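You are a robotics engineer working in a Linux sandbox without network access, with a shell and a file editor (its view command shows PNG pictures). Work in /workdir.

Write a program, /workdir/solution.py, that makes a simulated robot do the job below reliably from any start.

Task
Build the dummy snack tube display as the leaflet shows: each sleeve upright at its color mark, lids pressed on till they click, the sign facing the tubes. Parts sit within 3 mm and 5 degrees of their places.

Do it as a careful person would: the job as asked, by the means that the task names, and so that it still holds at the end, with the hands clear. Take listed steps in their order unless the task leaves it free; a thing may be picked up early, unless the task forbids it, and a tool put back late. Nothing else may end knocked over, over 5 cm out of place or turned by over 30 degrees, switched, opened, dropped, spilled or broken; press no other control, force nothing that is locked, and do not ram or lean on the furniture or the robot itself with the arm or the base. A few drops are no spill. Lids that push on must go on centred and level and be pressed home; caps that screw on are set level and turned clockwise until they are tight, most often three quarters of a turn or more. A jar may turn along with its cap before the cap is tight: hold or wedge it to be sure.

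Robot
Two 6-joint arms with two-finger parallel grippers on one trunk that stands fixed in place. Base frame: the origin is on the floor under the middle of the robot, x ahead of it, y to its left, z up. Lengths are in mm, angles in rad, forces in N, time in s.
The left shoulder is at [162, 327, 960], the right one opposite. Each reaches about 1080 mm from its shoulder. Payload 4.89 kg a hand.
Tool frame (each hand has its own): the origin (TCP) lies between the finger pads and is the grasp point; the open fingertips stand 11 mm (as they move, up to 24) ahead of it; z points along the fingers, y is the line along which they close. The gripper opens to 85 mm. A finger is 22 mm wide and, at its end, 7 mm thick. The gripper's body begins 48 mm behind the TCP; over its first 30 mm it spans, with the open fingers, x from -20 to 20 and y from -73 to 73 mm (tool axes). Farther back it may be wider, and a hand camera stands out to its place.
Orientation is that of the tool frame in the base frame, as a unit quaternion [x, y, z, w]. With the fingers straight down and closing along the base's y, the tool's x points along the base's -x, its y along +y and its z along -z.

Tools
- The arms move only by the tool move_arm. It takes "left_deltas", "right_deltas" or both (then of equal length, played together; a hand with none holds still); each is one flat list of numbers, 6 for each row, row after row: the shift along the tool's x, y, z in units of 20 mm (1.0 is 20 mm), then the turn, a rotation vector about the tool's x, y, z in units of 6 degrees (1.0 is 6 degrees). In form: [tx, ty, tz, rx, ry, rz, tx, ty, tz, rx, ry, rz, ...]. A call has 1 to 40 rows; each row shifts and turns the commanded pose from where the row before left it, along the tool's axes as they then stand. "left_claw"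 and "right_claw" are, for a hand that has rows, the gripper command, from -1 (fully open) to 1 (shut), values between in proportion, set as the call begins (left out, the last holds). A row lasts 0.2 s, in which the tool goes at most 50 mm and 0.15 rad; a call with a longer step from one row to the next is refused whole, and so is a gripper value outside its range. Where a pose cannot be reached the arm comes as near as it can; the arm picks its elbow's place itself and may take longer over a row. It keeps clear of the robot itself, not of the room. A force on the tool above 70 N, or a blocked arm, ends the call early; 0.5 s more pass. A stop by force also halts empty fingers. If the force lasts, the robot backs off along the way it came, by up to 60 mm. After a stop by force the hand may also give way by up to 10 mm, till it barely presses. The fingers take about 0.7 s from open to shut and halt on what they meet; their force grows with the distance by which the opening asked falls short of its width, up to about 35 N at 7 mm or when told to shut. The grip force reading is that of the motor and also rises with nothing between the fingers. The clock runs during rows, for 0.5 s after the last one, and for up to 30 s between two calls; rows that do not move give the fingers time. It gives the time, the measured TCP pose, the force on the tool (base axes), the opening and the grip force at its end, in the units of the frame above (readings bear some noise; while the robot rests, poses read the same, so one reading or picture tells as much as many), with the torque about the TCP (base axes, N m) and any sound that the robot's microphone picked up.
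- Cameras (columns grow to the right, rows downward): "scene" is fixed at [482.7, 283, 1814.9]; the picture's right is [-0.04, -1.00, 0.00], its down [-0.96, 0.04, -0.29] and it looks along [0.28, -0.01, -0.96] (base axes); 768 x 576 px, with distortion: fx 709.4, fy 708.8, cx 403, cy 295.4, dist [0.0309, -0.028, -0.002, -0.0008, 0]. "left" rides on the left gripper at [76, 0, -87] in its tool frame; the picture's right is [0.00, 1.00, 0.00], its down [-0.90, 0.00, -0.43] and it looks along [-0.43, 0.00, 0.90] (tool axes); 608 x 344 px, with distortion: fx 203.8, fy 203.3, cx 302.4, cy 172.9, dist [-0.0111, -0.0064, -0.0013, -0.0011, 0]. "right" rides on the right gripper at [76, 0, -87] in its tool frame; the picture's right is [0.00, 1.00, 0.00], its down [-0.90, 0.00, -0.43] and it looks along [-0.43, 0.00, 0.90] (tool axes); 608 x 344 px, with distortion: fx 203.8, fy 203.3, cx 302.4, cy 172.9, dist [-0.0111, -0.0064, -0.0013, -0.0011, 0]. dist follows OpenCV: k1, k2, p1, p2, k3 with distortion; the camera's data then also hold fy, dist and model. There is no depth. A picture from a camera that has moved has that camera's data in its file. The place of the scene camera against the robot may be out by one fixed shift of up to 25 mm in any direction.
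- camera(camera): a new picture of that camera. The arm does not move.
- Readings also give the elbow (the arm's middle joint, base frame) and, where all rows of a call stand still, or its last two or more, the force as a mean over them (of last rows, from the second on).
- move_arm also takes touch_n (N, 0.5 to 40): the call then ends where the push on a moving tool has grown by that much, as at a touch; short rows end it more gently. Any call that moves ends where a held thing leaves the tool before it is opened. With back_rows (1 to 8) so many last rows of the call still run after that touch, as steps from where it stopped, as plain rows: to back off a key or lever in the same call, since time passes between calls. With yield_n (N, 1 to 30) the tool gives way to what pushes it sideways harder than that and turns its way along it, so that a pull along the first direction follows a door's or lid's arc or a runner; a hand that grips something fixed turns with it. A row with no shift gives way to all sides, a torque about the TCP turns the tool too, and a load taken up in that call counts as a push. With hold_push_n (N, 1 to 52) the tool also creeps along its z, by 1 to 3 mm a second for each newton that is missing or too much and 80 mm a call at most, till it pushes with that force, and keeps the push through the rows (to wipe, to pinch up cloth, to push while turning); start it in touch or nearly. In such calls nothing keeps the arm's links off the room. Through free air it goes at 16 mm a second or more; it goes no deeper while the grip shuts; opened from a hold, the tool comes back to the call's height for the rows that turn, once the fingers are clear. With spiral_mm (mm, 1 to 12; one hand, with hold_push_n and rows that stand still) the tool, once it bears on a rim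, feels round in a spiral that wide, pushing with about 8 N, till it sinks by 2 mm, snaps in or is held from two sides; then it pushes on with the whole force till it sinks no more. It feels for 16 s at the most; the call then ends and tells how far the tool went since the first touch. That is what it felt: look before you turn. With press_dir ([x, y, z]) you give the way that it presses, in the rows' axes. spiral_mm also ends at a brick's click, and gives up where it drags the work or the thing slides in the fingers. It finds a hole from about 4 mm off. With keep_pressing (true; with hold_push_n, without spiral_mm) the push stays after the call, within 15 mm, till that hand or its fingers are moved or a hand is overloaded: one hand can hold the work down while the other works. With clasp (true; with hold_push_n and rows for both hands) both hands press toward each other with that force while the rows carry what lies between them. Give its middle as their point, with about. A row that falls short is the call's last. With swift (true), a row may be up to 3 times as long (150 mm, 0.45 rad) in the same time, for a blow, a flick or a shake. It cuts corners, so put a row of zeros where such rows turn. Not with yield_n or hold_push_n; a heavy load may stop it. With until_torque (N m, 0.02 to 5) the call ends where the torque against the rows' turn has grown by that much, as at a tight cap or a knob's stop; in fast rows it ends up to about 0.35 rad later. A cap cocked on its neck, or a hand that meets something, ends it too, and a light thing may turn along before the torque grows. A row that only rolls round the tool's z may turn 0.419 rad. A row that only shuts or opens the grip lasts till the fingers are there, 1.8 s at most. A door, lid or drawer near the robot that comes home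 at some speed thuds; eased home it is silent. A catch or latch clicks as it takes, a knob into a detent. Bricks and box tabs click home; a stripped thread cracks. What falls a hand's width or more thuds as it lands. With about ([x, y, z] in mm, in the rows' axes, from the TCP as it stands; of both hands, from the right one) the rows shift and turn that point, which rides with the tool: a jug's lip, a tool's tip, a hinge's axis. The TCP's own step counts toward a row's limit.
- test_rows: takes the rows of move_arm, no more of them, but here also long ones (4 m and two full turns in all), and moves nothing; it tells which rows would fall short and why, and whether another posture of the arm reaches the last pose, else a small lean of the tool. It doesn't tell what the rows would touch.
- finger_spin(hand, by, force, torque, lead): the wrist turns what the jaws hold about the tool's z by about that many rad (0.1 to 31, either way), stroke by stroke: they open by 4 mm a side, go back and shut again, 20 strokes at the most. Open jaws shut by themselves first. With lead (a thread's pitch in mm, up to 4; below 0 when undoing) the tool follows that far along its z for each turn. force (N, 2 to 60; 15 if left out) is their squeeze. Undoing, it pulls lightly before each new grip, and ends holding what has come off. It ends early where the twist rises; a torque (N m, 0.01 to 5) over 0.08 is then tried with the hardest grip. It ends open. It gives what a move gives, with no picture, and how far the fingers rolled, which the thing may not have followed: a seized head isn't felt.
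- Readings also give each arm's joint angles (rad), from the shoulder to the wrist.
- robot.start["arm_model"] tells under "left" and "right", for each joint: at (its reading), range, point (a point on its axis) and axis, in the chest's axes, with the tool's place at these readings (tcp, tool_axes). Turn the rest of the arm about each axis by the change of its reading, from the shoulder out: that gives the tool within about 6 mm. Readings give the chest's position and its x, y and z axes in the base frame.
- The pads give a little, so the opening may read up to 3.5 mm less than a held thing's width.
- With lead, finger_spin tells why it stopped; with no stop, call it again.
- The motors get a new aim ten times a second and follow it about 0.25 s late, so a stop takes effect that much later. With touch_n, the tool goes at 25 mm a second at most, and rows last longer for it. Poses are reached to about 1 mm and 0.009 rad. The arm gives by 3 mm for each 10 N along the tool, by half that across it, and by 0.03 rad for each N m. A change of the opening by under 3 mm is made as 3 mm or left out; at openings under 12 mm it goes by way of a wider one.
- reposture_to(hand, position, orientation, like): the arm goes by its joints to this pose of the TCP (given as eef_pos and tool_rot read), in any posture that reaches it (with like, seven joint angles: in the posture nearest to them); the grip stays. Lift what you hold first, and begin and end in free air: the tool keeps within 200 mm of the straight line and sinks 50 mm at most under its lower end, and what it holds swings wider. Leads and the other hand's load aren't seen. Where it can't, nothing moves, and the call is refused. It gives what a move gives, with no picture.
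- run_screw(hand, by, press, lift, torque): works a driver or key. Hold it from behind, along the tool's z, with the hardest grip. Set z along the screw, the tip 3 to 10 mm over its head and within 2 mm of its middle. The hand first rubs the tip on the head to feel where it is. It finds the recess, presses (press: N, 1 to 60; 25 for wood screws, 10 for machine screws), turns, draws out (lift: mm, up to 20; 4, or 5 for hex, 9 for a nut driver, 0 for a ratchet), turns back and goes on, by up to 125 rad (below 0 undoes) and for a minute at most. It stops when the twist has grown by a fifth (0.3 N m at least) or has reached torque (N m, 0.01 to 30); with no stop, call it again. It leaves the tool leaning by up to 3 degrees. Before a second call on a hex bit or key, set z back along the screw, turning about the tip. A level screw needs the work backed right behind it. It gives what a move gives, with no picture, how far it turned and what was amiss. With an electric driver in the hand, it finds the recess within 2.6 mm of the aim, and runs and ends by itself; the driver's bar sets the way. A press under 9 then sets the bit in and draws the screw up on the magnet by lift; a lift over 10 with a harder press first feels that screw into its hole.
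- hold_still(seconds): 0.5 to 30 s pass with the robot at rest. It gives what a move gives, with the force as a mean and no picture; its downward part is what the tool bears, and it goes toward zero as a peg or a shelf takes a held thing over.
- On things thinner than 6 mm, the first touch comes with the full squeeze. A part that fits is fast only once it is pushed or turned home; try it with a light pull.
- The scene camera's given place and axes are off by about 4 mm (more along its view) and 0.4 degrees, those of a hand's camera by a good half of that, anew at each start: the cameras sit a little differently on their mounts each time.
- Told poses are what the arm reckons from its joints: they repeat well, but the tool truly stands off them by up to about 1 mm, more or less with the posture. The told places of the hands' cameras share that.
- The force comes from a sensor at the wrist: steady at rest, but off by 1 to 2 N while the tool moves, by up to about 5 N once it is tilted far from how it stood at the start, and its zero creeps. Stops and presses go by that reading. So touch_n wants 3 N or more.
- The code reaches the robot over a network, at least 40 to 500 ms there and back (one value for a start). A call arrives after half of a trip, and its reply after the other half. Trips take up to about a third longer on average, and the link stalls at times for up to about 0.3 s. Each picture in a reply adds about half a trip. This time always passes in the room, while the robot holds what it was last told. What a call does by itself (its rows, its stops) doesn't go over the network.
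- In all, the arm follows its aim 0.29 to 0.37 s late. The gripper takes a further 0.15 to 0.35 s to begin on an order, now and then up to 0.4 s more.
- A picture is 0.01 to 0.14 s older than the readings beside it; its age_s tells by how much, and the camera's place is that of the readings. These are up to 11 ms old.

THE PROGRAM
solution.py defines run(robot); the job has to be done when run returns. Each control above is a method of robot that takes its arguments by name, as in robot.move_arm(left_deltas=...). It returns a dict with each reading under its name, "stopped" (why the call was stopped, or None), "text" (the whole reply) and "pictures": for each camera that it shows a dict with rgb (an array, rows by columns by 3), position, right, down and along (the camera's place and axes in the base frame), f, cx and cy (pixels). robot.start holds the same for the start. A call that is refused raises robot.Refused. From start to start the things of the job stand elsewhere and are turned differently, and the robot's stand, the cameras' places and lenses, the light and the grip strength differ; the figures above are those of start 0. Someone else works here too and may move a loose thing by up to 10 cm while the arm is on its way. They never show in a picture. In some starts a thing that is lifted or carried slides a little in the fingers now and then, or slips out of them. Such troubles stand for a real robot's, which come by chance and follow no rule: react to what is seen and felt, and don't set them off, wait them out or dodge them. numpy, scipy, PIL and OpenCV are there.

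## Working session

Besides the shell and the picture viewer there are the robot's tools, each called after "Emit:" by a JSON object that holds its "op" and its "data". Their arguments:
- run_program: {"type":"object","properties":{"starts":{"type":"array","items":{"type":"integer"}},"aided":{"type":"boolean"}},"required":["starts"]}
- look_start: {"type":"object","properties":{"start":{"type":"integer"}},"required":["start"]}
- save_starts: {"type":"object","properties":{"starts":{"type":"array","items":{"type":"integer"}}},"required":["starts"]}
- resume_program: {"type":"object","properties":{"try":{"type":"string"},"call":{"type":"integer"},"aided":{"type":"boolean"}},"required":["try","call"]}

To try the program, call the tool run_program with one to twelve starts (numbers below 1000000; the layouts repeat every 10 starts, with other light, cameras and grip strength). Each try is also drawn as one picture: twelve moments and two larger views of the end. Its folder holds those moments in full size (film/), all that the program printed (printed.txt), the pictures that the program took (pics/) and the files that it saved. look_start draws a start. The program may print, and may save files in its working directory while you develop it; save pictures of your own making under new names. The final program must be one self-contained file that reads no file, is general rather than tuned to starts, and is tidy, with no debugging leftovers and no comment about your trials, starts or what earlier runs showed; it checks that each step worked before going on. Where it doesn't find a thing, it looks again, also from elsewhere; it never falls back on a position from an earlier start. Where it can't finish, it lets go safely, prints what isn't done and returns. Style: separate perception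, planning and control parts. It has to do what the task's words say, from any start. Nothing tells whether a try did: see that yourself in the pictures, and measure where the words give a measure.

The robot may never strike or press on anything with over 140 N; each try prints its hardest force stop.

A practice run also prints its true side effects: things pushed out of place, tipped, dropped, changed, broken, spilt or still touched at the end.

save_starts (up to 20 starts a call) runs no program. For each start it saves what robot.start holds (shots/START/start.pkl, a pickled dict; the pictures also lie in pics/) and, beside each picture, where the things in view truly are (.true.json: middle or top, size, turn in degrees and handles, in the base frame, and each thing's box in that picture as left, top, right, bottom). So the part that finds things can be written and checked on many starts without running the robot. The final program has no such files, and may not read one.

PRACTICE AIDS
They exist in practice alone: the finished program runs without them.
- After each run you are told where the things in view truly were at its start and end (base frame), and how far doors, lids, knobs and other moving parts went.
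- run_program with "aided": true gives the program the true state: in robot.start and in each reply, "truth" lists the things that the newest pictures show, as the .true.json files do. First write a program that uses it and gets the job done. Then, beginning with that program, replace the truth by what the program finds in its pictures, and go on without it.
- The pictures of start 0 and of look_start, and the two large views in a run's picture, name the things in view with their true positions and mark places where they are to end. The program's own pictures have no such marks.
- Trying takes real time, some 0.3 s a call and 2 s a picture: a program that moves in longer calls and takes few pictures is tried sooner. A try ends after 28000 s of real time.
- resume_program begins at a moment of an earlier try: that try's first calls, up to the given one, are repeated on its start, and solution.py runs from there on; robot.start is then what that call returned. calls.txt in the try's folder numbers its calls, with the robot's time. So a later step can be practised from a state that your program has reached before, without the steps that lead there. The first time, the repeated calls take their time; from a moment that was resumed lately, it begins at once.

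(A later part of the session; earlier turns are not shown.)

```bash
cd /workdir/dev; sed -n 1,330p p4_job.py
```

```text
# ======================================================================================
# The job
# ======================================================================================

ATTEMPTS = 10       # at a step; three times as many at the chores that follow other steps
CHORES = ("getting clear", "examining a part")
CALIBRATION_VIEWS = ((0.0, 0.0, 260), (0.0, 0.25, 215), (0.8, 0.0, 195), (1.6, 0.0, 240), (2.5, 0.0, 205),
                     (0.0, -0.4, 215), (-1.6, -0.4, 215), (-1.6, 0.0, 240))     # yaw, lean, distance
HELPER_VIEWS = ((0.0, 0.3, 280), (1.6, 0.0, 280), (-1.6, 0.0, 280))
HOPS = [np.zeros(3)] * 2 + [radius * heading(angle) for radius, count in ((1.4, 6), (2.8, 8))
                            for angle in np.arange(count) * 2 * np.pi / count]
SIGN_HOPS = (0.0, 0.5, -0.5, 1.0, -1.0, 1.6, -1.6, 2.2, -2.2)      # across the slot
SIGN_BITE = 7.0     # how deep the sign's first corner goes before the rest follows


class Job:
    """Takes the leaflet's steps one by one, checking each.

    The arm that is nearer to the stand does the work; the other helps with what that one can't reach or see.
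    """

    def __init__(self, robot):
        self.rig, self.world = Rig(robot), World()
        self.hand, self.helper = self.rig.hands
        self.grasp = None           # of the held thing
        self.attempt = 0            # how often the present step has been tried before
        self.in_trouble = False
        self.snaps_before = 0       # as the newest part was taken
        self.pressed = set()        # the pockets whose lids are home
        self.sign_home = False
        self.sign_bias = 0.0        # across the slot, against the way that the sign was left leaning

    def other(self, hand):
        return self.helper if hand is self.hand else self.hand

    # ---- moving the empty hands

    def planner(self, hand):
        world, other = self.world, self.other(hand)
        obstacles = world.things() + [Body(other.body)] + [world.held] * (world.holder == other.name)
        return Planner(hand.arm, world, obstacles, self.attempt)

    def travel(self, hand, goal, opening=None, margin=20.0):
        """Takes a hand to a tool frame, over all loose parts. Tells whether there is a way."""
        planner = self.planner(hand)
        balls = np.vstack([hand_balls(width) for width in {hand.opening, hand.opening if opening is None else opening}])
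        way = planner.way(hand.aim, goal, balls, margin, self.world.headroom())
        if way:
            hand.follow(planner.frames_along(way, 38.0), rest=2, opening=opening)
        return bool(way)

    def go(self, hand, goal, opening):
        """The same, if need be more closely past things, or by way of the hand's parking place."""
        if self.travel(hand, goal, opening) or self.travel(hand, goal, opening, 9.0):
            return
        if not (self.travel(hand, hand.arm.parked(), min(opening, hand.opening), 9.0)
                and self.travel(hand, goal, opening, 9.0)):
            raise Trouble("there is no free way")

    def park(self, hand, bearing=PARKING_BEARINGS[0]):
        goal = hand.arm.parked(bearing)
        if np.linalg.norm(goal.p - hand.frame.p) > 20 and hand.name != self.world.holder:
            self.go(hand, goal, 85.0)

    def get_clear(self):
        """After trouble, opens a hand that is down among the things and draws it back."""
        for hand in self.rig.hands:
            gap = self.planner(hand).rate([[hand.frame]], hand_balls(hand.opening))[1][0]
            if gap < 15 and hand.name != self.world.holder:
                hand.grip(min(hand.opening + 14, 85))
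                hand.back_off()
        self.in_trouble = False

    # ---- looking

    def look(self, hand):
        view = View(hand.picture(), self.world.cameras[hand.name])
        view.mask_robot(np.vstack([hand.frame.carry(hand_balls(hand.opening)), self.other(hand).body]))
        return view

    def look_from_above(self):
        view = View(self.rig.picture("scene"), self.world.cameras["scene"])
        view.mask_robot(np.vstack([hand.body for hand in self.rig.hands]))
        return view

    def look_at(self, hand, target, distance, cost=None, margin=25.0):
        """A view of a place from a cheap viewpoint, by default with the hand turned as it is. None if there is none."""
        for farther in (0, 60, 130):
            for tool in self.planner(hand).viewpoints(target, distance + farther, cost or posed_like(hand.yaw), margin):
                if self.travel(hand, tool, margin=margin - 5):
                    return self.look(hand)
        return None

    def views_of_stand(self, hand, poses):
        middle = self.world.stand.frame.p + STAND_HEIGHT * UP
        self.park(self.other(hand))
        ahead, outward = hand.arm.bearing(middle), hand.arm.mirror[1]
        return list(filter(None, (self.look_at(hand, middle, distance, posed_like(ahead + outward * yaw, lean))
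                                  for yaw, lean, distance in poses)))

    def get_bearings(self):
        """Finds the things, and the true places of the cameras against the stand."""
        world = self.world = World()
        for bearing in np.roll(PARKING_BEARINGS, -self.attempt):
            for hand in self.rig.hands:
                self.park(hand, bearing)
            scene = self.look_from_above()
            world.survey(scene)
            if world.stand and world.sign:
                break
        if world.stand is None:
            raise Trouble("the stand is not in sight")
        self.hand, self.helper = sorted(self.rig.hands,
                                        key=lambda hand: np.linalg.norm(hand.arm.mount - world.stand.frame.p))
        self.park(self.helper)
        hand, as_seen = self.hand, world.stand.frame.p
        views = (self.look_at(hand, as_seen, 330, posed_like(hand.arm.bearing(as_seen) + yaw), FAR)
                 for yaw in (0.0, 0.8, -0.8))
        if not any(view and world.measure_stand(view) for view in views):
            raise Trouble("the hand's camera doesn't find the stand")
        world.align_scene(scene, as_seen)
        as_seen, views = world.stand.frame.p, self.views_of_stand(hand, CALIBRATION_VIEWS)
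        if len(views) < 4 or not world.calibrate_hand(hand.name, views):
            raise Trouble("the views of the stand don't agree")
        world.align_scene(scene, as_seen)
        for view in views:
            world.review(view)
            world.survey(view)
        if not world.read_marks(views):
            raise Trouble("the marks can't be read")
        views = self.views_of_stand(self.helper, HELPER_VIEWS)
        if views:
            world.calibrate_hand(self.helper.name, views)

    def views_of_table(self):
        """Looks from above, then with the hands from more and more places."""
        for hand in self.rig.hands:
            self.park(hand, PARKING_BEARINGS[self.attempt % 3])
        yield (scene := self.look_from_above())
        for target, turned in search_targets(self.world, scene):
            for hand in (self.hand, self.helper):
                view = self.look_at(hand, target, 300, posed_like(hand.arm.bearing(target) + turned))
                self.park(self.helper)
                if view:
                    yield view
                    break

    def search(self):
        """Looks for what is unaccounted for. In the end, it makes do with poorer likenesses."""
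        world, views = self.world, []
        for view in self.views_of_table():
            views.append(view)
            world.review(view)
            world.survey(view)
            for part in [part for part in world.loose if not part.sure]:
                self.examine(part)
            if world.is_complete():
                return
        for view in views:
            world.survey(view, FAINT)
        if not world.is_complete():
            world.ruled_out.clear()
            raise Trouble("not all things are found")

    def examine(self, part):
        """Looks at a doubted part from three sides and at a fallen core's end; feels whether a lid is on its back."""
        world = self.world
        place = np.r_[part.centre[:2], world.table_z + 25]
        for hand in (self.hand, self.helper):
            self.park(self.other(hand))
            directions = [heading(hand.arm.bearing(place) + aside) - 1.2 * UP for aside in (0.0, 1.9, -1.9)]
            views = list(filter(None, (self.look_at(hand, place, 260, looking_along(hand.yaw, direction), 30.0)
                                       for direction in directions)))
            if len(views) > 1:
                break
        else:
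            return world.rule_out(part)
        if not world.locate(part, views) or part not in world.loose:
            return
        if part.kind == "core" and not part.upright and not world.check_ends(part, views):
            ways = [side * part.frame.R[:, 2] - 0.7 * UP for side in (-1, 1)]
            views.append(self.look_at(hand, part.centre, 240, looking_along(hand.yaw, *ways), 30.0))
            world.check_ends(part, filter(None, views))
        if part.kind == "lid" and world.stands_free(part):
            tool = plan_press(self.planner(hand), part.frame.to_world(SHAPES["lid"].height * UP))
            if tool and self.feel(hand, tool) < -5:
                part.frame = part.frame @ upside_down(SHAPES["lid"].height)
            hand.shift(35 * UP * bool(tool), step=12.0, rest=2)

    def feel(self, hand, tool, step=3.0):
        """Lowers the shut fingertips till they touch. Returns how far above this tool frame that is."""
        self.go(hand, tool.shifted(30 * UP), 0.0)
        hand.picture()
        if not hand.line(tool.shifted(8 * UP), step=5.0, touch_n=4):
            hand.line(tool.shifted(-8 * UP), step=step, touch_n=4)
        return hand.frame.p[2] - tool.p[2]

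    # ---- handling a round part

    def take(self, hand, move):
        """Grips a part and carries it over its goal."""
        world, part, grasp, color = self.world, move.thing, move.grasp, move.thing.color
        self.go(hand, look_pose(world, move.pick), move.opening)
        if part not in world.review(self.look(hand)) and not (part.sure and self.attempt > 1):
            world.doubt(part)
            raise Trouble(f"the {part.kind} is not where it was")
        ways_in = [move.pick, backed(move.pick, 20), backed(move.pick, 45)]
        spare, gap = self.planner(hand).without(part).rate([ways_in], hand_balls(move.opening))
        if part.color != color or spare[0] < 0 or gap[0] < 2:
            raise Trouble(f"the {part.kind} needs another grasp")
        part.sure = False
        if hand.line(backed(move.pick, 50), move.pick, touch_n=8, rest=1):
            raise Trouble(f"the fingers met something on their way to the {part.kind}")
        if world.measure(self.look(hand), part) is False:
            raise Trouble(f"the {part.kind} is no longer there")
        if np.linalg.norm(move.pick.p - hand.frame.p) > 1.2:
            hand.shift(move.pick.p - hand.frame.p, touch_n=8)
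        if not hand.take_hold(grasp):
            raise Trouble(f"the grip on the {part.kind} failed")
        view = self.look(hand)
        part.frame = part.frame.shifted(-hand.frame.to_local(part.centre)[1] * hand.frame.R[:, 1])
        world.measure(view, part, least_share=0.25)
        part.sure, self.grasp, self.snaps_before = True, grasp, self.rig.snaps
        world.take_up(part, hand.name, hand.frame.inverse() @ part.frame)
        self.carry(hand, move.hover)

    def holding_hand(self):
        return next(hand for hand in self.rig.hands if hand.name == self.world.holder)

    def track_held(self):
        """Brings the held thing's frame up to date with the hand's, and returns it."""
        self.world.held.frame = self.holding_hand().frame @ self.world.grip
        return self.world.held.frame

    def lift(self, hand):
        """The tool's frame once the held thing is clear, and the grasp as it now is."""
        world = self.world
        self.track_held()
        return (lift_pose(hand.arm, hand.aim, clear_height(world, world.held)),
                replace(self.grasp, frame=world.grip.inverse()))

    def carry(self, hand, hover):
        world, planner, (lift, grasp) = self.world, self.planner(hand), self.lift(hand)
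        way = carrying_way(planner, world.held, grasp, lift, hover)
        if way is None:
            raise Trouble(f"there is no way for the {world.held.kind}")
        hand.line(lift, step=7.0)
        hand.follow(planner.frames_along(way, 22.0), rest=2)
        self.track_held()

    def release(self, hand):
        self.world.let_go()
        hand.grip(self.grasp.width + 12)
        hand.back_off()

    def set_down(self, hand):
        """Lowers the held thing till it touches, or till the hand all but does, and lets go.

        How it comes to rest remains to be seen.
        """
        world, thing, balls = self.world, self.world.held, hand.body
        self.track_held()
        lowest = min(thing.surface()[:, 2].min() + 2, (balls[:, 2] - balls[:, 3])[balls[:, 3] > 5].min() - 2)
        hand.shift((world.table_z - lowest) * UP, step=3.0, touch_n=4)
        self.track_held()
        world.doubt(thing)
        self.release(hand)

    def put_aside(self):
        """Sets the held part down on the table, to be taken anew."""
        hand, (lift, grasp) = self.holding_hand(), self.lift(self.holding_hand())
        hover = plan_setting_down(self.planner(hand), self.world.held, grasp, lift)
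        if hover is None:
            raise Trouble("there is no place for it")
        self.carry(hand, hover)
        self.set_down(hand)

    def relocate(self, part):
        """Leaves a part upright, or nearer to that, where the working arm can take it.

        If it is hemmed in, a neighbour is moved away instead, or it is dragged into the open.
        """
        for thing, hand in itertools.product([part] + neighbours(self.world, part), (self.hand, self.helper)):
            self.park(self.other(hand))
            move = plan_relocation(self.planner(hand), thing, self.hand.arm)
            if move:
                self.take(hand, move)
                self.world.measure_held(self.look(hand), hand.frame)
                return self.set_down(hand)
        self.world.doubt(part)
        for hand in (self.hand, self.helper):
            plan = plan_drag(self.planner(hand), part)
            if plan:
                return self.drag(hand, *plan)
        raise Trouble(f"the {part.kind} can't be taken")

    def drag(self, hand, tool, shift):
        if abs(self.feel(hand, tool, 1.0)) < 7:
            hand.wipe(shift, 3.5)
        hand.shift(35 * UP, step=8.0, rest=2)

    def line_up(self, index, offset):
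        """Brings the held part upright and just over its seat."""
        world, hand, part = self.world, self.hand, self.world.held
        shape = SHAPES[part.kind]
        for _ in range(5):
            if not hand.holds(self.grasp.width):
                raise Lost(f"the {part.kind} has left the fingers")
            view = self.look(hand)
            if not world.measure_held(view, hand.frame):
                raise Trouble(f"the {part.kind} is not seen in the fingers")
            if part.frame.tilt > 0.21 or np.linalg.norm((world.grip @ self.grasp.frame).p) > 14:
                raise Trouble(f"the {part.kind} has slid far in the fingers")
            if not world.measure_stand(view, [part]):
                raise Trouble("the stand is not where it was")
            error = world.seat(index, part.kind) + offset + (shape.entry - shape.seat + 3.5) * UP - part.frame.p
            if np.linalg.norm(error[:2]) > 25:
                raise Trouble("the stand has been moved")
            if part.frame.tilt > 0.025:
                level = np.cross(part.frame.R[:, 2], UP)
                hand.line(hand.aim.turned(level, part.frame.p).shifted(error + 5 * UP), step=8.0, rest=2)
            elif np.linalg.norm(error[:2]) > 0.6 or abs(error[2]) > 2.5:
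                hand.shift(error, step=6.0, rest=2)
            else:
                hand.aim = hand.aim.shifted(np.r_[error[:2], 0])
                return

    def insert(self, index):
```

```bash
cd /workdir/dev; sed -n 331,650p p4_job.py
```

```text
        """Lowers the held part onto its seat, lifting and aiming anew where it lands on a rim."""
        world, hand, part = self.world, self.hand, self.world.held
        drop = SHAPES[part.kind].entry - SHAPES[part.kind].seat

        def height():
            return self.track_held().p[2] - world.seat(index, part.kind)[2]

        for number, offset in enumerate(HOPS):
            self.line_up(index, offset)
            if part.kind == "sleeve":       # on a rim, it slides in its light grip
                hand.shift(-13 * UP, step=3.0, touch_n=5, rest=1)
                world.measure_held(self.look(hand), hand.frame)
            if part.kind != "sleeve" or height() < drop - 4:
                hand.shift(-(height() + 4) * UP, step=3.0 if drop < 30 else 4.5, touch_n=5)
            if height() > 2.5 and part.kind == "lid" and number:
                hand.shift(-(height() + 6) * UP, step=3.0, touch_n=13)
            if height() < 2.5:
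                part.frame = Frame(np.r_[part.frame.p[:2], world.seat(index, part.kind)[2]])
                return
            hand.line(Frame(hand.frame.p + (drop + 4 - height()) * UP, hand.aim.R), step=6.0, rest=2)
        raise Trouble(f"the {part.kind} doesn't go home")

    def add_part(self, kind):
        """Adds one part of a kind to a pocket that lacks it."""
        world, hand = self.world, self.hand
        parts = [part for part in world.loose if part.kind == kind]
        self.park(self.helper)
        for part in parts:
            view = kind == "sleeve" and part.color is None and self.look_at(hand, part.centre, 210)
            if view:
                world.measure(view, part)
        plan = plan_seating(self.planner(hand), kind)
        if plan is None and not pairings(world, kind):
            for part in parts:
                world.doubt(part)
            raise Trouble("no sleeve shows the colour that is wanted")
        if plan is None:
            return self.relocate(parts[self.attempt % len(parts)])
        index, move = plan
        self.take(hand, move)
        self.insert(index)
        part, part.sure = move.thing, False
        self.release(hand)
        view = self.look(hand)
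        world.measure_stand(view, [part])
        if not world.measure_placed(view, part, index):
            raise Trouble(f"the {kind} doesn't sit right")
        world.stack(part, index)

    def press_lid(self, index):
        world, hand = self.world, self.hand
        tool = plan_press(self.planner(hand), world.stacks[index][-1].frame.p + SHAPES["lid"].height * UP)
        if tool is None:
            raise Trouble("the lid can't be reached")
        height = self.feel(hand, tool)
        for force in (30, 40, 50) if abs(height) < 4 else ():
            hand.press_down(force)
            if self.rig.snaps > self.snaps_before or force == 50 and self.attempt > 1:
                self.pressed.add(index)
                break
        hand.shift(35 * UP, step=12.0, rest=2)
        if index not in self.pressed:
            world.unstack(index)
            raise Trouble("the lid doesn't click home")

    # ---- handling the sign

    def inspect_sign(self, hand):
        """Measures the upright sign from both ends of its front, or as near to that as the arm gets."""
        world, sign, views = self.world, self.world.sign, []
        for aside, across in ((-0.3, 0.6), (0.3, 0.6), (0.0, -0.6)):
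            direction = sign.frame.R @ [aside, across, -0.8]
            view = self.look_at(hand, sign.centre, 290, looking_along(hand.yaw, direction), 35.0)
            if view and world.held and not views:
                world.measure_held_sign(view, self.other(hand).frame)
            if view and world.sign_is_in_slot():
                world.register(view, 1.5)
            views += filter(None, [view])
            if len(views) >= 2 and world.measure_sign(views):
                return views
        if world.held is None:
            world.doubt(sign)
        raise Trouble("the sign is not where it was")

    def grip_sign(self, hand, move, views):
        world = self.world
        self.go(hand, look_pose(world, move.pick), move.opening)
        view = self.look(hand)
        gone = world.held is None and self.attempt < 4 and world.sign_is_gone(view)
        if gone or not world.measure_sign(views + [view]):
            raise Trouble("the sign is not where it was")
        if hand.line(move.pick, touch_n=6, rest=1):
            raise Trouble("the fingers met something on their way to the sign")
        hand.picture()
        hand.shift(move.pick.p - hand.frame.p, rest=1)
        if not hand.take_hold(move.grasp):
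            raise Trouble("the grip on the sign failed")
        hand.picture()
        if world.held:
            self.release(self.other(hand))
        self.grasp = move.grasp
        world.take_up(world.sign, hand.name, between_pads(hand.frame.inverse() @ world.sign.frame))

    def fetch_sign(self):
        """Brings the sign over the slot, by way of the helper if the working arm can't reach it."""
        world, hand, helper = self.world, self.hand, self.helper
        self.park(helper)
        if world.held is None and plan_sign(self.planner(hand)) is None:
            self.park(hand)
            views = self.inspect_sign(helper)
            move = plan_handover(self.planner(helper), self.planner(hand))
            if move is None:
                raise Trouble("the sign can't be taken")
            self.grip_sign(helper, move, views)
            self.carry(helper, move.hover)
        views = self.inspect_sign(hand)
        move = plan_sign(self.planner(hand))
        if move is None:
            raise Trouble("the sign needs another grasp")
        self.grip_sign(hand, move, views)
        self.park(helper)
        self.carry(hand, move.hover)

    def measure_sign_in_hand(self):
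        """The holding hand's camera sees the sign only edge-on, so another one sees whether it has slid."""
        world, helper, slot = self.world, self.helper, self.world.slot()
        front, back = (slot.R @ [0, side, -0.7] for side in (1, -1))
        self.track_held()
        view = (self.look_at(helper, slot.p + 70 * UP, 340, looking_along(helper.yaw, front, back), 40.0)
                or self.look_from_above())
        if world.register(view, view.calibration.slack):
            world.measure_held_sign(view, self.hand.frame)
        self.park(helper)

    def line_up_sign(self, corner, across, height=3.0):
        """Brings the sign's near corner over the slot, or beside it."""
        world, hand, sign = self.world, self.hand, self.world.sign
        for _ in range(3):
            if not hand.holds(self.grasp.width):
                raise Lost("the sign has left the fingers")
            view = self.look(hand)
            self.track_held()
            if not world.measure_stand(view, [sign]):
                raise Trouble("the stand is not where it was")
            slot = world.slot()
            entry = sign_entry(slot, corner, across, height)
            error = entry.to_world(corner) - sign.frame.to_world(corner)
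            if np.linalg.norm(error) > 45:
                raise Trouble("the stand has been moved")
            if angle_between(entry, sign.frame) > 0.025:
                hand.line(entry.shifted(6 * UP) @ world.grip.inverse(), step=5.0, rest=2)
            elif abs(error @ slot.R[:, 1]) > 0.4 or np.linalg.norm(error) > 1.5:
                hand.shift(error, step=5.0, rest=2)
            else:
                hand.aim = hand.aim.shifted(error * [1, 1, 0])
                return

    def lower_sign(self, corner, by, step):
        """Lowers the sign till it touches. Returns how high a corner then seems to be over the stand's top."""
        self.hand.shift(-by * UP, step=step, touch_n=3)
        self.track_held()
        return self.world.sign_height(corner)

    def level_sign(self, corner):
        """Turns the sign about a corner till its lower edge is level."""
        tilted = self.track_held()
        spin = math.asin(tilted.R[2, 0]) * self.world.slot().R[:, 1]
        self.hand.line(self.hand.aim.turned(spin, tilted.to_world(corner)), step=2.0, touch_n=5)

    def find_sign_in_hand(self, corner):
        """Sees how the sign lies between the pads, and checks that by setting it on the stand's top.

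        Tilted, it shows how far it has slid down. Level, it shows how far its other end has drooped.
        """
        world, hand = self.world, self.hand
        self.measure_sign_in_hand()
        for _ in range(4):
            height = max(world.sign_height(corner), 3.0)
            self.line_up_sign(corner, SIGN_ASIDE, height)
            sag = self.lower_sign(corner, height + SIGN_SAG, 1.5)
            hand.shift(5 * UP, step=2.5, rest=2)
            self.level_sign(corner)
            droop = self.lower_sign(-corner, 12.0, 1.5) - sag
            hand.shift(5 * UP, step=2.5, rest=2)
            if max(abs(sag), droop) < 2.5:
                return
            world.grip = slipped(world.grip, sag, max(droop, 0.0))
            self.track_held()

    def insert_sign(self):
        """Sets the corner under the hand into the slot, then lets the rest of the edge follow."""
        world, hand, corner = self.world, self.hand, near_corner(self.world.grip.inverse())
        for number, across in enumerate(SIGN_HOPS):
            if number % 3 == 0:
                self.find_sign_in_hand(corner)
            self.line_up_sign(corner, across)
            height = self.lower_sign(corner, 3.0 + SIGN_BITE, 1.0)
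            if height < 2.5 - SIGN_BITE:
                break
            hand.shift((3.0 - height) * UP, step=4.0, rest=2)
        else:
            raise Trouble("the sign doesn't find the slot")
        slot = world.slot()
        hand.picture()
        press = math.copysign(2.0 + min(self.attempt, 3), corner[0])    # on the slot's end, so that the far corner fits
        error = corner + (press, 0, SLOT_DEPTH - SIGN_BITE) - slot.to_local(self.track_held().to_world(corner))
        hand.shift(slot.R @ (error * [1, 0, 1]), step=2.0, touch_n=5)
        self.level_sign(corner)
        hand.shift(-0.7 * press * slot.R[:, 0], step=1.0)
        hand.shift(-(SLOT_DEPTH - SIGN_BITE + 3) * UP, step=2.0, touch_n=5)
        hand.picture()
        self.measure_sign_in_hand()
        if not world.sign_is_in_slot():
            raise Trouble("the sign doesn't go down the slot")

    def straddle_sign(self):
        """Brings the open fingers astride the sign in its slot."""
        hand, upright = self.hand, self.world.slot() @ self.grasp.frame
        self.go(hand, backed(upright, 55), SIGN_OPENING)
        hand.picture()
        if hand.line(upright, touch_n=6, rest=1):
            raise Trouble("the fingers met something on their way to the sign")

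    def steady_sign(self):
        hand, slot = self.hand, self.world.slot()
        for across, step in steadying_strokes(slot, hand.frame, hand.grip(STEADYING_OPENING)):
            hand.picture()
            error = across + self.sign_bias - slot.to_local(hand.frame.to_world(PAD))[1]
            hand.shift(error * slot.R[:, 1], step=step, rest=2)
        hand.back_off(50.0)

    def add_sign(self):
        world, hand, sign = self.world, self.hand, self.world.sign
        if world.holder == hand.name:
            self.carry(hand, sign_hover(world.slot(), world.grip.inverse()))
        elif world.held or not world.sign_is_in_slot():
            self.fetch_sign()
        else:
            self.straddle_sign()
        if world.held:
            self.insert_sign()
            world.let_go()
        self.steady_sign()
        sign.error = 2.0
        self.inspect_sign(hand)
        if world.sign_is_in_slot():
            self.sign_home = abs(world.sign_lean()) < (1.9 if self.attempt < 4 else 2.3)
            self.sign_bias = np.clip(self.sign_bias - np.sign(world.sign_lean()), -2, 2)

    def find_sign(self):
        world = self.world
        world.rest = world.sign = None
        self.search()

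    # ---- the whole

    def next_step(self):
        """The name and the action of what is to be done next, or None."""
        world = self.world
        if self.in_trouble:
            return "getting clear", self.get_clear
        if world.marks is None:
            return "finding the stand", self.get_bearings
        if world.held and world.held.kind in SHAPES:
            return f"putting a {world.held.kind} aside", self.put_aside
        if world.held:
            return "setting up the sign", self.add_sign
        for part in world.loose:
            if not part.sure:
                return "examining a part", partial(self.examine, part)
        if not world.is_complete():
            return "finding all things", self.search
        if not world.sign.sure:
            return "finding the sign", self.find_sign
        for part in world.loose:
            if not world.stands_free(part):
                return f"setting a {part.kind} upright", partial(self.relocate, part)
        for index, stack in enumerate(world.stacks):
            if len(stack) == len(SHAPES) and index not in self.pressed:
                return "pressing a lid", partial(self.press_lid, index)
        for kind in SHAPES:
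            if world.open_pockets(kind):
                return f"adding a {kind}", partial(self.add_part, kind)
        return None if self.sign_home else ("setting up the sign", self.add_sign)

    def undone(self):
        """What the display still lacks."""
        lacks = [f"{list(SHAPES)[level]} {index + 1}" for level in range(len(SHAPES))
                 for index, stack in enumerate(self.world.stacks) if len(stack) <= level]
        lacks += [f"the press on lid {index + 1}" for index in range(3) if index not in self.pressed]
        return lacks + ["the sign"] * (not self.sign_home)

    def try_step(self, name, action):
        try:
            action()
        except Trouble as trouble:
            print(f"{name}: {trouble}")
            self.in_trouble = True
            if isinstance(trouble, Lost) and self.world.held:
                self.track_held()
                self.world.doubt(self.world.let_go())

    def run(self):
        attempts = collections.Counter()
        while step := self.next_step():
            key = step[0], len(self.undone())
            self.attempt = attempts[key]
            attempts[key] += 1
            if self.attempt == ATTEMPTS * (3 if step[0] in CHORES else 1):
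                break
            self.try_step(*step)
        if self.world.held:
            self.try_step("letting go", partial(self.set_down, self.holding_hand()))
        for hand in self.rig.hands:
            self.try_step("parking", partial(self.park, hand))
        print(f"Not done: {', '.join(self.undone())}." if self.undone() else "The display is built.")


def run(robot):
    Job(robot).run()
```

```bash
cd /workdir/dev; sed -n 1,380p p2_plan.py
```

```text
# ======================================================================================
# Planning
# ======================================================================================

FLIP = np.diag([-1.0, 1.0, -1.0])


def tool_frames(poses):
    """Places and axes for rows of (x, y, z, yaw, lean, roll).

    With all angles zero the fingers point down and the hand's camera looks along +x. The lean
    is about the closing line: above zero it lowers the camera, below zero it raises it.
    """
    poses = np.atleast_2d(poses)
    axes = Rotation.from_euler("ZYX", poses[:, 3:] * [1, -1, 1]).as_matrix() @ FLIP
    return poses[:, :3], axes


def tool_frame(place, yaw, lean=0.0, roll=0.0):
    places, axes = tool_frames(np.r_[place, yaw, lean, roll])
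    return Frame(places[0], axes[0])


def tool_pose(frame):
    axes = frame.R @ FLIP
    return np.r_[frame.p, math.atan2(axes[1, 0], axes[0, 0]), math.asin(np.clip(axes[2, 0], -1, 1)),
                 math.atan2(axes[2, 1], axes[2, 2])]


LINK_RADII = np.array([50.0, 66.0, 66.0, 66.0, 50.0, 50.0, 50.0, 75.0])
PARKING_BEARINGS = (0.6, 0.9, 0.1)      # the later ones uncover other parts of the table


class Arm:
    """Kinematics of one arm in its elbow-up posture; the left arm mirrors the right one."""

    def __init__(self, name, start):
        model = start["arm_model"][name]
        point, axis = np.array(model["point"]), np.array(model["axis"])
        across = axis[1]
        wrist = point[6] + axis[6] * ((point[5] - point[6]) @ axis[6])

        def span(a, b):
            return np.linalg.norm(b - a - across * ((b - a) @ across))

        self.name = name
        self.mount = np.array(start["chest position"]) + point[0]
        self.mirror = np.array([1.0, -np.sign(point[0][1]), 1.0])
        self.upper, self.fore = span(point[1], point[3]), span(point[3], point[4])
        self.longest = self.upper + self.fore - 4.0
        self.offset = abs((wrist - point[0]) @ across)
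        self.link = np.linalg.norm(wrist - point[5])
        self.tool = np.linalg.norm(np.array(model["tcp"]) - wrist)
        self.roll_limit = model["range"][6][1]

    def solve(self, places, axes):
        """For each pose: the reach to spare (mm; below zero it fails), the last joint, the links."""
        z, x = axes[:, :, 2] * self.mirror, axes[:, :, 0] * self.mirror
        wrist = (places - self.mount) * self.mirror - self.tool * z
        far = np.maximum(np.hypot(wrist[:, 0], wrist[:, 1]), self.offset + 1)
        swing = np.arctan2(wrist[:, 1], wrist[:, 0]) - np.arcsin(self.offset / far)
        out = np.stack([np.cos(swing), np.sin(swing), 0 * swing], 1)
        across = np.cross(UP, out)
        link = unit(np.cross(z, across))
        knee = wrist - self.link * link
        hinge = knee - self.offset * across
        r, h = (hinge * out).sum(1), hinge[:, 2]
        span = np.hypot(r, h)
        bend = np.arccos(np.clip((span ** 2 + self.upper ** 2 - self.fore ** 2) / (2 * span * self.upper), -1, 1))
        rise = np.arctan2(h, r) + bend
        elbow = self.upper * (np.cos(rise)[:, None] * out + np.sin(rise)[:, None] * UP)
        roll = np.arctan2(-(np.cross(z, link) * x).sum(1), -(link * x).sum(1))
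        spare = np.minimum.reduce([
            self.longest - span, span - 230.0, r - 120.0,
            150 * (self.roll_limit - 0.02 - np.abs(roll)),
            500 * (0.85 - np.abs((z * across).sum(1))),
            500 * (1.3 - np.abs(swing))])
        links = np.stack([wrist + 55 * z, wrist, knee, hinge, 0.75 * hinge + 0.25 * elbow,
                          0.5 * (hinge + elbow), 0.25 * hinge + 0.75 * elbow, elbow], 1)
        return spare, roll, links * self.mirror + self.mount

    def body(self, tool, opening):
        """The arm and its hand as balls in the base frame."""
        links = np.vstack([self.solve(tool.p[None], tool.R[None])[2][0], self.mount])
        along = np.linspace(0, len(links) - 1, 41)
        columns = [np.interp(along, np.arange(len(links)), column) for column in (*links.T, np.r_[LINK_RADII, 70.0])]
        return np.vstack([np.stack(columns, 1), tool.carry(hand_balls(opening))])

    def parked(self, bearing=PARKING_BEARINGS[0]):
        """A tool frame high and near the mount, swung outward by the bearing."""
        return tool_frame(self.mount + 380 * heading(-bearing * self.mirror[1]) + 140 * UP, 0.0)

    def bearing(self, place):
        return math.atan2(place[1] - self.mount[1], place[0] - self.mount[0])

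    def to_polar(self, pose):
        """(distance, bearing, z, yaw, lean, roll) about the mount, the yaw as the wrist can reach it."""
        distance, bearing = math.dist(pose[:2], self.mount[:2]), self.bearing(pose)
        roll = self.solve(*tool_frames(pose))[1][0]
        middle = bearing - self.mirror[1] * roll
        return np.r_[distance, bearing, pose[2], middle + wrap(pose[3] - middle), pose[4:]]

    def from_polar(self, polar):
        poses = np.array(np.atleast_2d(polar), float)
        distance, bearing = poses[:, 0].copy(), poses[:, 1].copy()
        poses[:, 0] = self.mount[0] + distance * np.cos(bearing)
        poses[:, 1] = self.mount[1] + distance * np.sin(bearing)
        return poses


def part_balls(kind):
    """A part as balls in its own frame; the sign with room to slide down."""
    if kind == "sign":
        points = np.r_[grid(np.linspace(-96, 96, 13), [0], (4 - SIGN_SAG, 4)),
                       grid(np.linspace(-96, 96, 7), [0], (35, 70, 105, 140, 176))]
        return np.c_[points, np.full(len(points), 4.0)]
    shape = SHAPES[kind]
    levels = np.linspace(5, shape.height - 5, 4) if shape.height > 40 else [5.0]
    points = [(shape.radius - 5) * heading(angle) + z * UP for angle in np.arange(10) * np.pi / 5 for z in levels]
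    return np.c_[points + [5 * UP], np.full(len(points) + 1, 5.5)]


@dataclass(eq=False)
class Body:
    """Balls (x, y, z, radius) in the base frame that are in an arm's way."""
    balls: np.ndarray

    def surface(self):
        return np.r_[self.balls[:, :3] - self.balls[:, 3:], self.balls[:, :3] + self.balls[:, 3:]]

    def distance(self, points):
        """With some room to spare, as the robot keeps its arms well apart."""
        return (cdist(points, self.balls[:, :3]) - 1.4 * self.balls[:, 3]).min(1) - 5.0


FAR = 45.0          # gaps beyond this are not told apart
YAWS = np.radians(np.arange(0, 360, 10))
CAMERA_AIM = unit(np.array([-0.25, 0.0, 0.97]))     # the middle of what the fingers leave free


def arches(a, b):
    """Ways between two polar poses that go up, across and down; the later ones turn the hand near the mount."""
    for distance, z in itertools.product((None, 520.0, 400.0), max(a[2], b[2]) + np.arange(50, 260, 40)):
        rise, fall = ([end, np.r_[end[:2], z, end[3:]]] + [np.r_[distance, end[1], z, end[3], 0, 0]] * bool(distance)
                      for end in (a, b))
        yield rise + fall[::-1]


def cheapest_route(points, costs, passable):
    """The points on a route from the first to the second. Only the legs of the likeliest routes are checked."""
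    checked = np.zeros(costs.shape, bool)
    for _ in range(300):
        before = dijkstra(costs, indices=1, return_predecessors=True)[1]
        if before[0] < 0:
            break
        route = [0]
        while route[-1] != 1:
            route.append(before[route[-1]])
        for i, j in zip(route, route[1:]):
            if not checked[i, j] and not passable(points[[i, j]]):
                costs[i, j] = costs[j, i] = 0
                break
            checked[i, j] = checked[j, i] = True
        else:
            return list(points[route])
    return None


class Planner:
    """Checks poses and finds ways for one arm among obstacles. From a step's third attempt on, its choices vary."""

    def __init__(self, arm, world, obstacles, attempt=0):
        self.arm, self.world, self.attempt = arm, world, attempt
        self.obstacles = {thing: (thing.surface().min(0), thing.surface().max(0)) for thing in obstacles}
        self.random = np.random.default_rng(attempt)

    def without(self, *things):
        return Planner(self.arm, self.world, [thing for thing in self.obstacles if thing not in things], self.attempt)

    def alone(self):
        """For where the other arm will be gone by then."""
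        return self.without(*(body for body in self.obstacles if isinstance(body, Body)))

    def whim(self, count):
        return np.clip(self.attempt - 1, 0, 3) * self.random.random(count)

    def check(self, places, axes, balls):
        """For each pose: the reach to spare, the least gap to any thing, and each ball's height over the table."""
        spare, _, links = self.arm.solve(places, axes)
        centres = np.concatenate([np.einsum("nij,bj->nbi", axes, balls[:, :3]) + places[:, None], links], 1)
        radii = np.broadcast_to(np.r_[balls[:, 3], LINK_RADII], centres.shape[:2])
        heights = centres[..., 2] - radii - self.world.table_z
        low, high = centres - (radii + FAR)[..., None], centres + (radii + FAR)[..., None]
        least, most = low.min((0, 1)), high.max((0, 1))
        gaps = np.full(radii.shape, FAR)
        for thing, (thing_low, thing_high) in self.obstacles.items():
            if (least < thing_high).all() and (most > thing_low).all():
                near = ((low < thing_high) & (high > thing_low)).all(-1)
                gaps[near] = np.minimum(gaps[near], thing.distance(centres[near]) - radii[near])
        return spare, gaps.min(1), heights

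    def rate(self, choices, balls):
        """For each choice, a list of tool frames: the least reach to spare and the least gap.

        The fingertips may come down to the table.
        """
        frames = list(itertools.chain(*choices))
        spare, gaps, heights = self.check(np.array([f.p for f in frames]), np.array([f.R for f in frames]), balls)
        heights[:, :len(balls)] += 12.0 * (balls[:, 3] <= 4)
        gaps = np.minimum(gaps, heights.min(1))
        return spare.reshape(len(choices), -1).min(1), gaps.reshape(len(choices), -1).min(1)

    def sees(self, eye, target):
        """Whether nothing stands between a place and the surroundings of a target."""
        line = np.linspace(eye, target + 45 * unit(eye - target), 40)
        return all(thing.distance(line).min() > 6 for thing in self.obstacles)

    def _sample(self, corners, step):
        """Poses along polar corners; each corner comes twice, so that the arm does not cut it."""
        pieces = []
        for a, b in zip(corners, corners[1:]):
            change = np.abs(b - a)
            length = np.linalg.norm([change[0], change[1] * max(a[0], b[0]), change[2]])
            count = max(1, math.ceil(max(length / step, np.linalg.norm(change[3:]) / min(0.125, step / 200))))
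            pieces.append(np.linspace(a, b, count + 1))
        return self.arm.from_polar(self._within_reach(np.vstack(pieces)))

    def _within_reach(self, polar):
        """Draws polar poses in toward the mount as far as the arm's length asks."""
        polar = np.array(polar)
        for _ in range(4):
            links = self.arm.solve(*tool_frames(self.arm.from_polar(polar)))[2]
            beyond = np.linalg.norm(links[:, 3] - self.arm.mount, axis=1) - self.arm.longest
            if beyond.max() <= -0.2:
                break
            polar[:, 0] -= np.where(beyond > -0.2, 1.1 * (beyond + 0.5), 0)
        return polar

    def _waypoints(self, a, b, lowest):
        """Polar poses through which a way from a to b may lead."""
        random = np.random.default_rng(self.attempt)
        top = max(a[2], b[2])
        points = []
        for end in (a, b):
            for z in {a[2], b[2], top + 30, top + 70, top + 130, top + 200}:
                points += [np.r_[distance, end[1], z, turned[3:]] for turned in (a, b)
                           for distance in (end[0], end[0] - 130, 470.0)]
        for share in random.uniform(-0.1, 1.1, 260):
            point = a + share * (b - a)
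            point[3:] = (a + np.clip(share + random.normal(0, 0.3), 0, 1) * (b - a))[3:]
            point[:2] += random.normal(0, (90, 0.12))
            point[2] = random.choice([lowest, lowest + 24, random.uniform(lowest, top + 120)])
            point[3] += random.normal(0, 0.25)
            point[4] *= random.choice([1.0, 1.0, 0.5, 0.0])
            points.append(point)
        return self._within_reach(points)

    def way(self, start, goal, balls, margin, floor, keep_low=False):
        """Polar corners of a free way between two tool frames, or None.

        All balls stay the floor's height over the table. With keep_low the way rather leads round
        things than over them, so that a part that slips out has not far to fall.
        """
        a, b = self.arm.to_polar(tool_pose(start)), self.arm.to_polar(tool_pose(goal))
        ends = np.array([start.p, goal.p])
        end_spare, end_gaps, end_heights = self.check(ends, np.array([start.R, goal.R]), balls)
        end_heights = end_heights.min(1)

        def free(poses):
            places, axes = tool_frames(poses)
            spare, gaps, heights = self.check(places, axes, balls)
            away = np.linalg.norm(places[:, None] - ends, axis=-1)
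            return ((spare >= np.minimum(0, (end_spare - 0.5 + 0.1 * away).min(1)))
                    & (gaps >= np.minimum(margin, (end_gaps - 1 + 0.2 * away).min(1)))
                    & (heights.min(1) >= np.minimum(floor, (end_heights - 1 + 0.5 * away).min(1))))

        def passable(corners):
            poses = self._sample(corners, 12.0)
            return free(poses).all() and np.abs(np.diff(self.arm.solve(*tool_frames(poses))[1])).max() < 1

        if not keep_low and passable([a, b]):
            return [a, b]
        lowest = (ends[:, 2] - end_heights).max() + floor + 4
        points = self._waypoints(a, b, lowest)
        points = np.vstack([a, b, points[free(self.arm.from_polar(points))]])

        def lengths(some):
            poses = self.arm.from_polar(some) * [1, 1, 1, 90, 120, 120]
            dearness = 1 + keep_low * np.clip((poses[:, 2] - lowest) / 35, 0, 3)
            return cdist(poses, poses) * (dearness[:, None] + dearness) / 2

        short_legs = cheapest_route(points, lengths(points) ** 2 + 3000, passable)
        if short_legs:
            points = np.array([a, b] + short_legs[1:-1])
            return cheapest_route(points, lengths(points) + 25, passable) or short_legs
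        return next(filter(passable, arches(a, b)), None)

    def frames_along(self, corners, step):
        return [Frame(p, R) for p, R in zip(*tool_frames(self._sample(corners, step)))][1:]

    def viewpoints(self, target, distance, cost, margin):
        """The three cheapest tool frames from which the hand's camera has a free view of a target."""
        angles = grid(YAWS, np.arange(-5, 5) * 0.2, [0])
        axes = tool_frames(np.c_[np.zeros_like(angles), angles])[1]
        places = target - axes @ (HAND_CAMERA.p + distance * CAMERA_AIM)
        spare, gaps, heights = self.check(places, axes, hand_balls(85.0))
        good = np.flatnonzero((spare > 12) & (gaps >= margin) & (heights.min(1) > self.world.headroom()))
        costs = [cost(*angles[i, :2], axes[i] @ CAMERA_AIM) for i in good] + 0.3 * self.whim(len(good))
        tools = (Frame(places[i], axes[i]) for i in good[costs.argsort()])
        return list(itertools.islice((tool for tool in tools if self.sees(tool.to_world(HAND_CAMERA.p), target)), 3))

    def costs(self, choices, balls, least_gap):
        """What each choice of tool frames costs for being tight or far; infinite where it can't be done."""
        costs = np.full(len(choices), np.inf)
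        downward = [i for i, (tool, *_) in enumerate(choices) if tool.R[2, 2] < -0.2 and abs(tool.R[2, 1]) < 0.5]
        if downward:
            spare, gaps = self.rate([choices[i] for i in downward], balls)
            tightness = 2.0 * np.maximum(least_gap + 9 - gaps, 0) + 0.3 * (FAR - gaps) + 0.8 * np.maximum(14 - spare, 0)
            costs[downward] = np.where((spare > 1) & (gaps > least_gap), tightness, np.inf)
        return costs + 12 * self.whim(len(costs))


def posed_like(yaw, lean=0.0):
    """The cost of a viewpoint that should have this yaw and lean."""
    return lambda its_yaw, its_lean, _: abs(wrap(its_yaw - yaw)) + 3 * abs(its_lean - lean)


def looking_along(yaw, *directions):
    """The cost of a viewpoint that should look one of these ways, with the hand not far from this yaw."""
    return lambda its_yaw, its_lean, aim: (np.linalg.norm(aim - unit(np.array(directions)), axis=1).min()
                                           + 0.15 * abs(its_lean) + 0.06 * abs(wrap(its_yaw - yaw)))


def blind_spots(world, view):
    """The middles of the widest free patches of the table that a view doesn't show."""
    places, things, spots = world.work_area(20.0, 130.0) + 15 * UP, world.things([world.leaflet]), []
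    free = np.min([thing.distance(places) for thing in world.things()], axis=0) > 30
    places = places[free & ~view.unhidden(view.frame.to_local(places), view.depth_of(things))]
    while len(places) and len(spots) < 3:
        spots.append(places[(cdist(places, places) < 70).sum(1).argmax()])
        places = places[np.linalg.norm(places - spots[-1], axis=1) > 150]
    return spots


def search_targets(world, scene):
    """Places for a hand's camera to look at, each with a turn of the hand.

    First comes where a thing was last seen, then what is hidden in the scene's view, then the rest of the table.
    """
    middle = world.stand.frame.p
    last = [] if world.last_seen is None else [np.r_[world.last_seen[:2], world.table_z]]
    others = sorted(middle + grid((-110, 130), (-480, -240, 0, 240, 480), [0]),
                    key=lambda place: math.dist(place, (last + [middle])[0]))
    return [*itertools.product(last + blind_spots(world, scene), (0.0, 1.2, -1.2)), *itertools.product(others, [0.0])]


# ---- moving things

LIFT = 20.0
HOVER = 11.0        # over the height at which a thing meets its place
LEAN_COSTS = {0: 0, -12: 6, 12: 9, -20: 12, 20: 14, -28: 20, 28: 22, -35: 28, 35: 30, -42: 36, 42: 38}
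WAYS_TO_LEAVE = {"core": [(0, 0), (20, 0), (90, 0)], "sleeve": [(0, 0), (20, 0), (90, 0)],    # tilt (degrees), height
                 "weight": [(0, 0), (30, 0), (45, 0), (60, 0), (130, 0)],
                 "lid": [(0, 0), (30, 0), (60, 0), (60, 12), (60, 24), (55, 36), (180, 0)]}
DRAG = 42.0
STEEP_LEAN_COSTS = {-50: 40, 50: 41, -58: 43, 58: 44, -65: 46, 65: 47, -72: 49, 72: 50, -80: 52, 80: 53}


@dataclass
class Grasp:
    """The tool's frame in that of a thing, the width that the fingers meet there and their squeeze."""
    frame: Frame
    width: float
    squeeze: float
    cost: float = 0.0


@dataclass
class Move:
```

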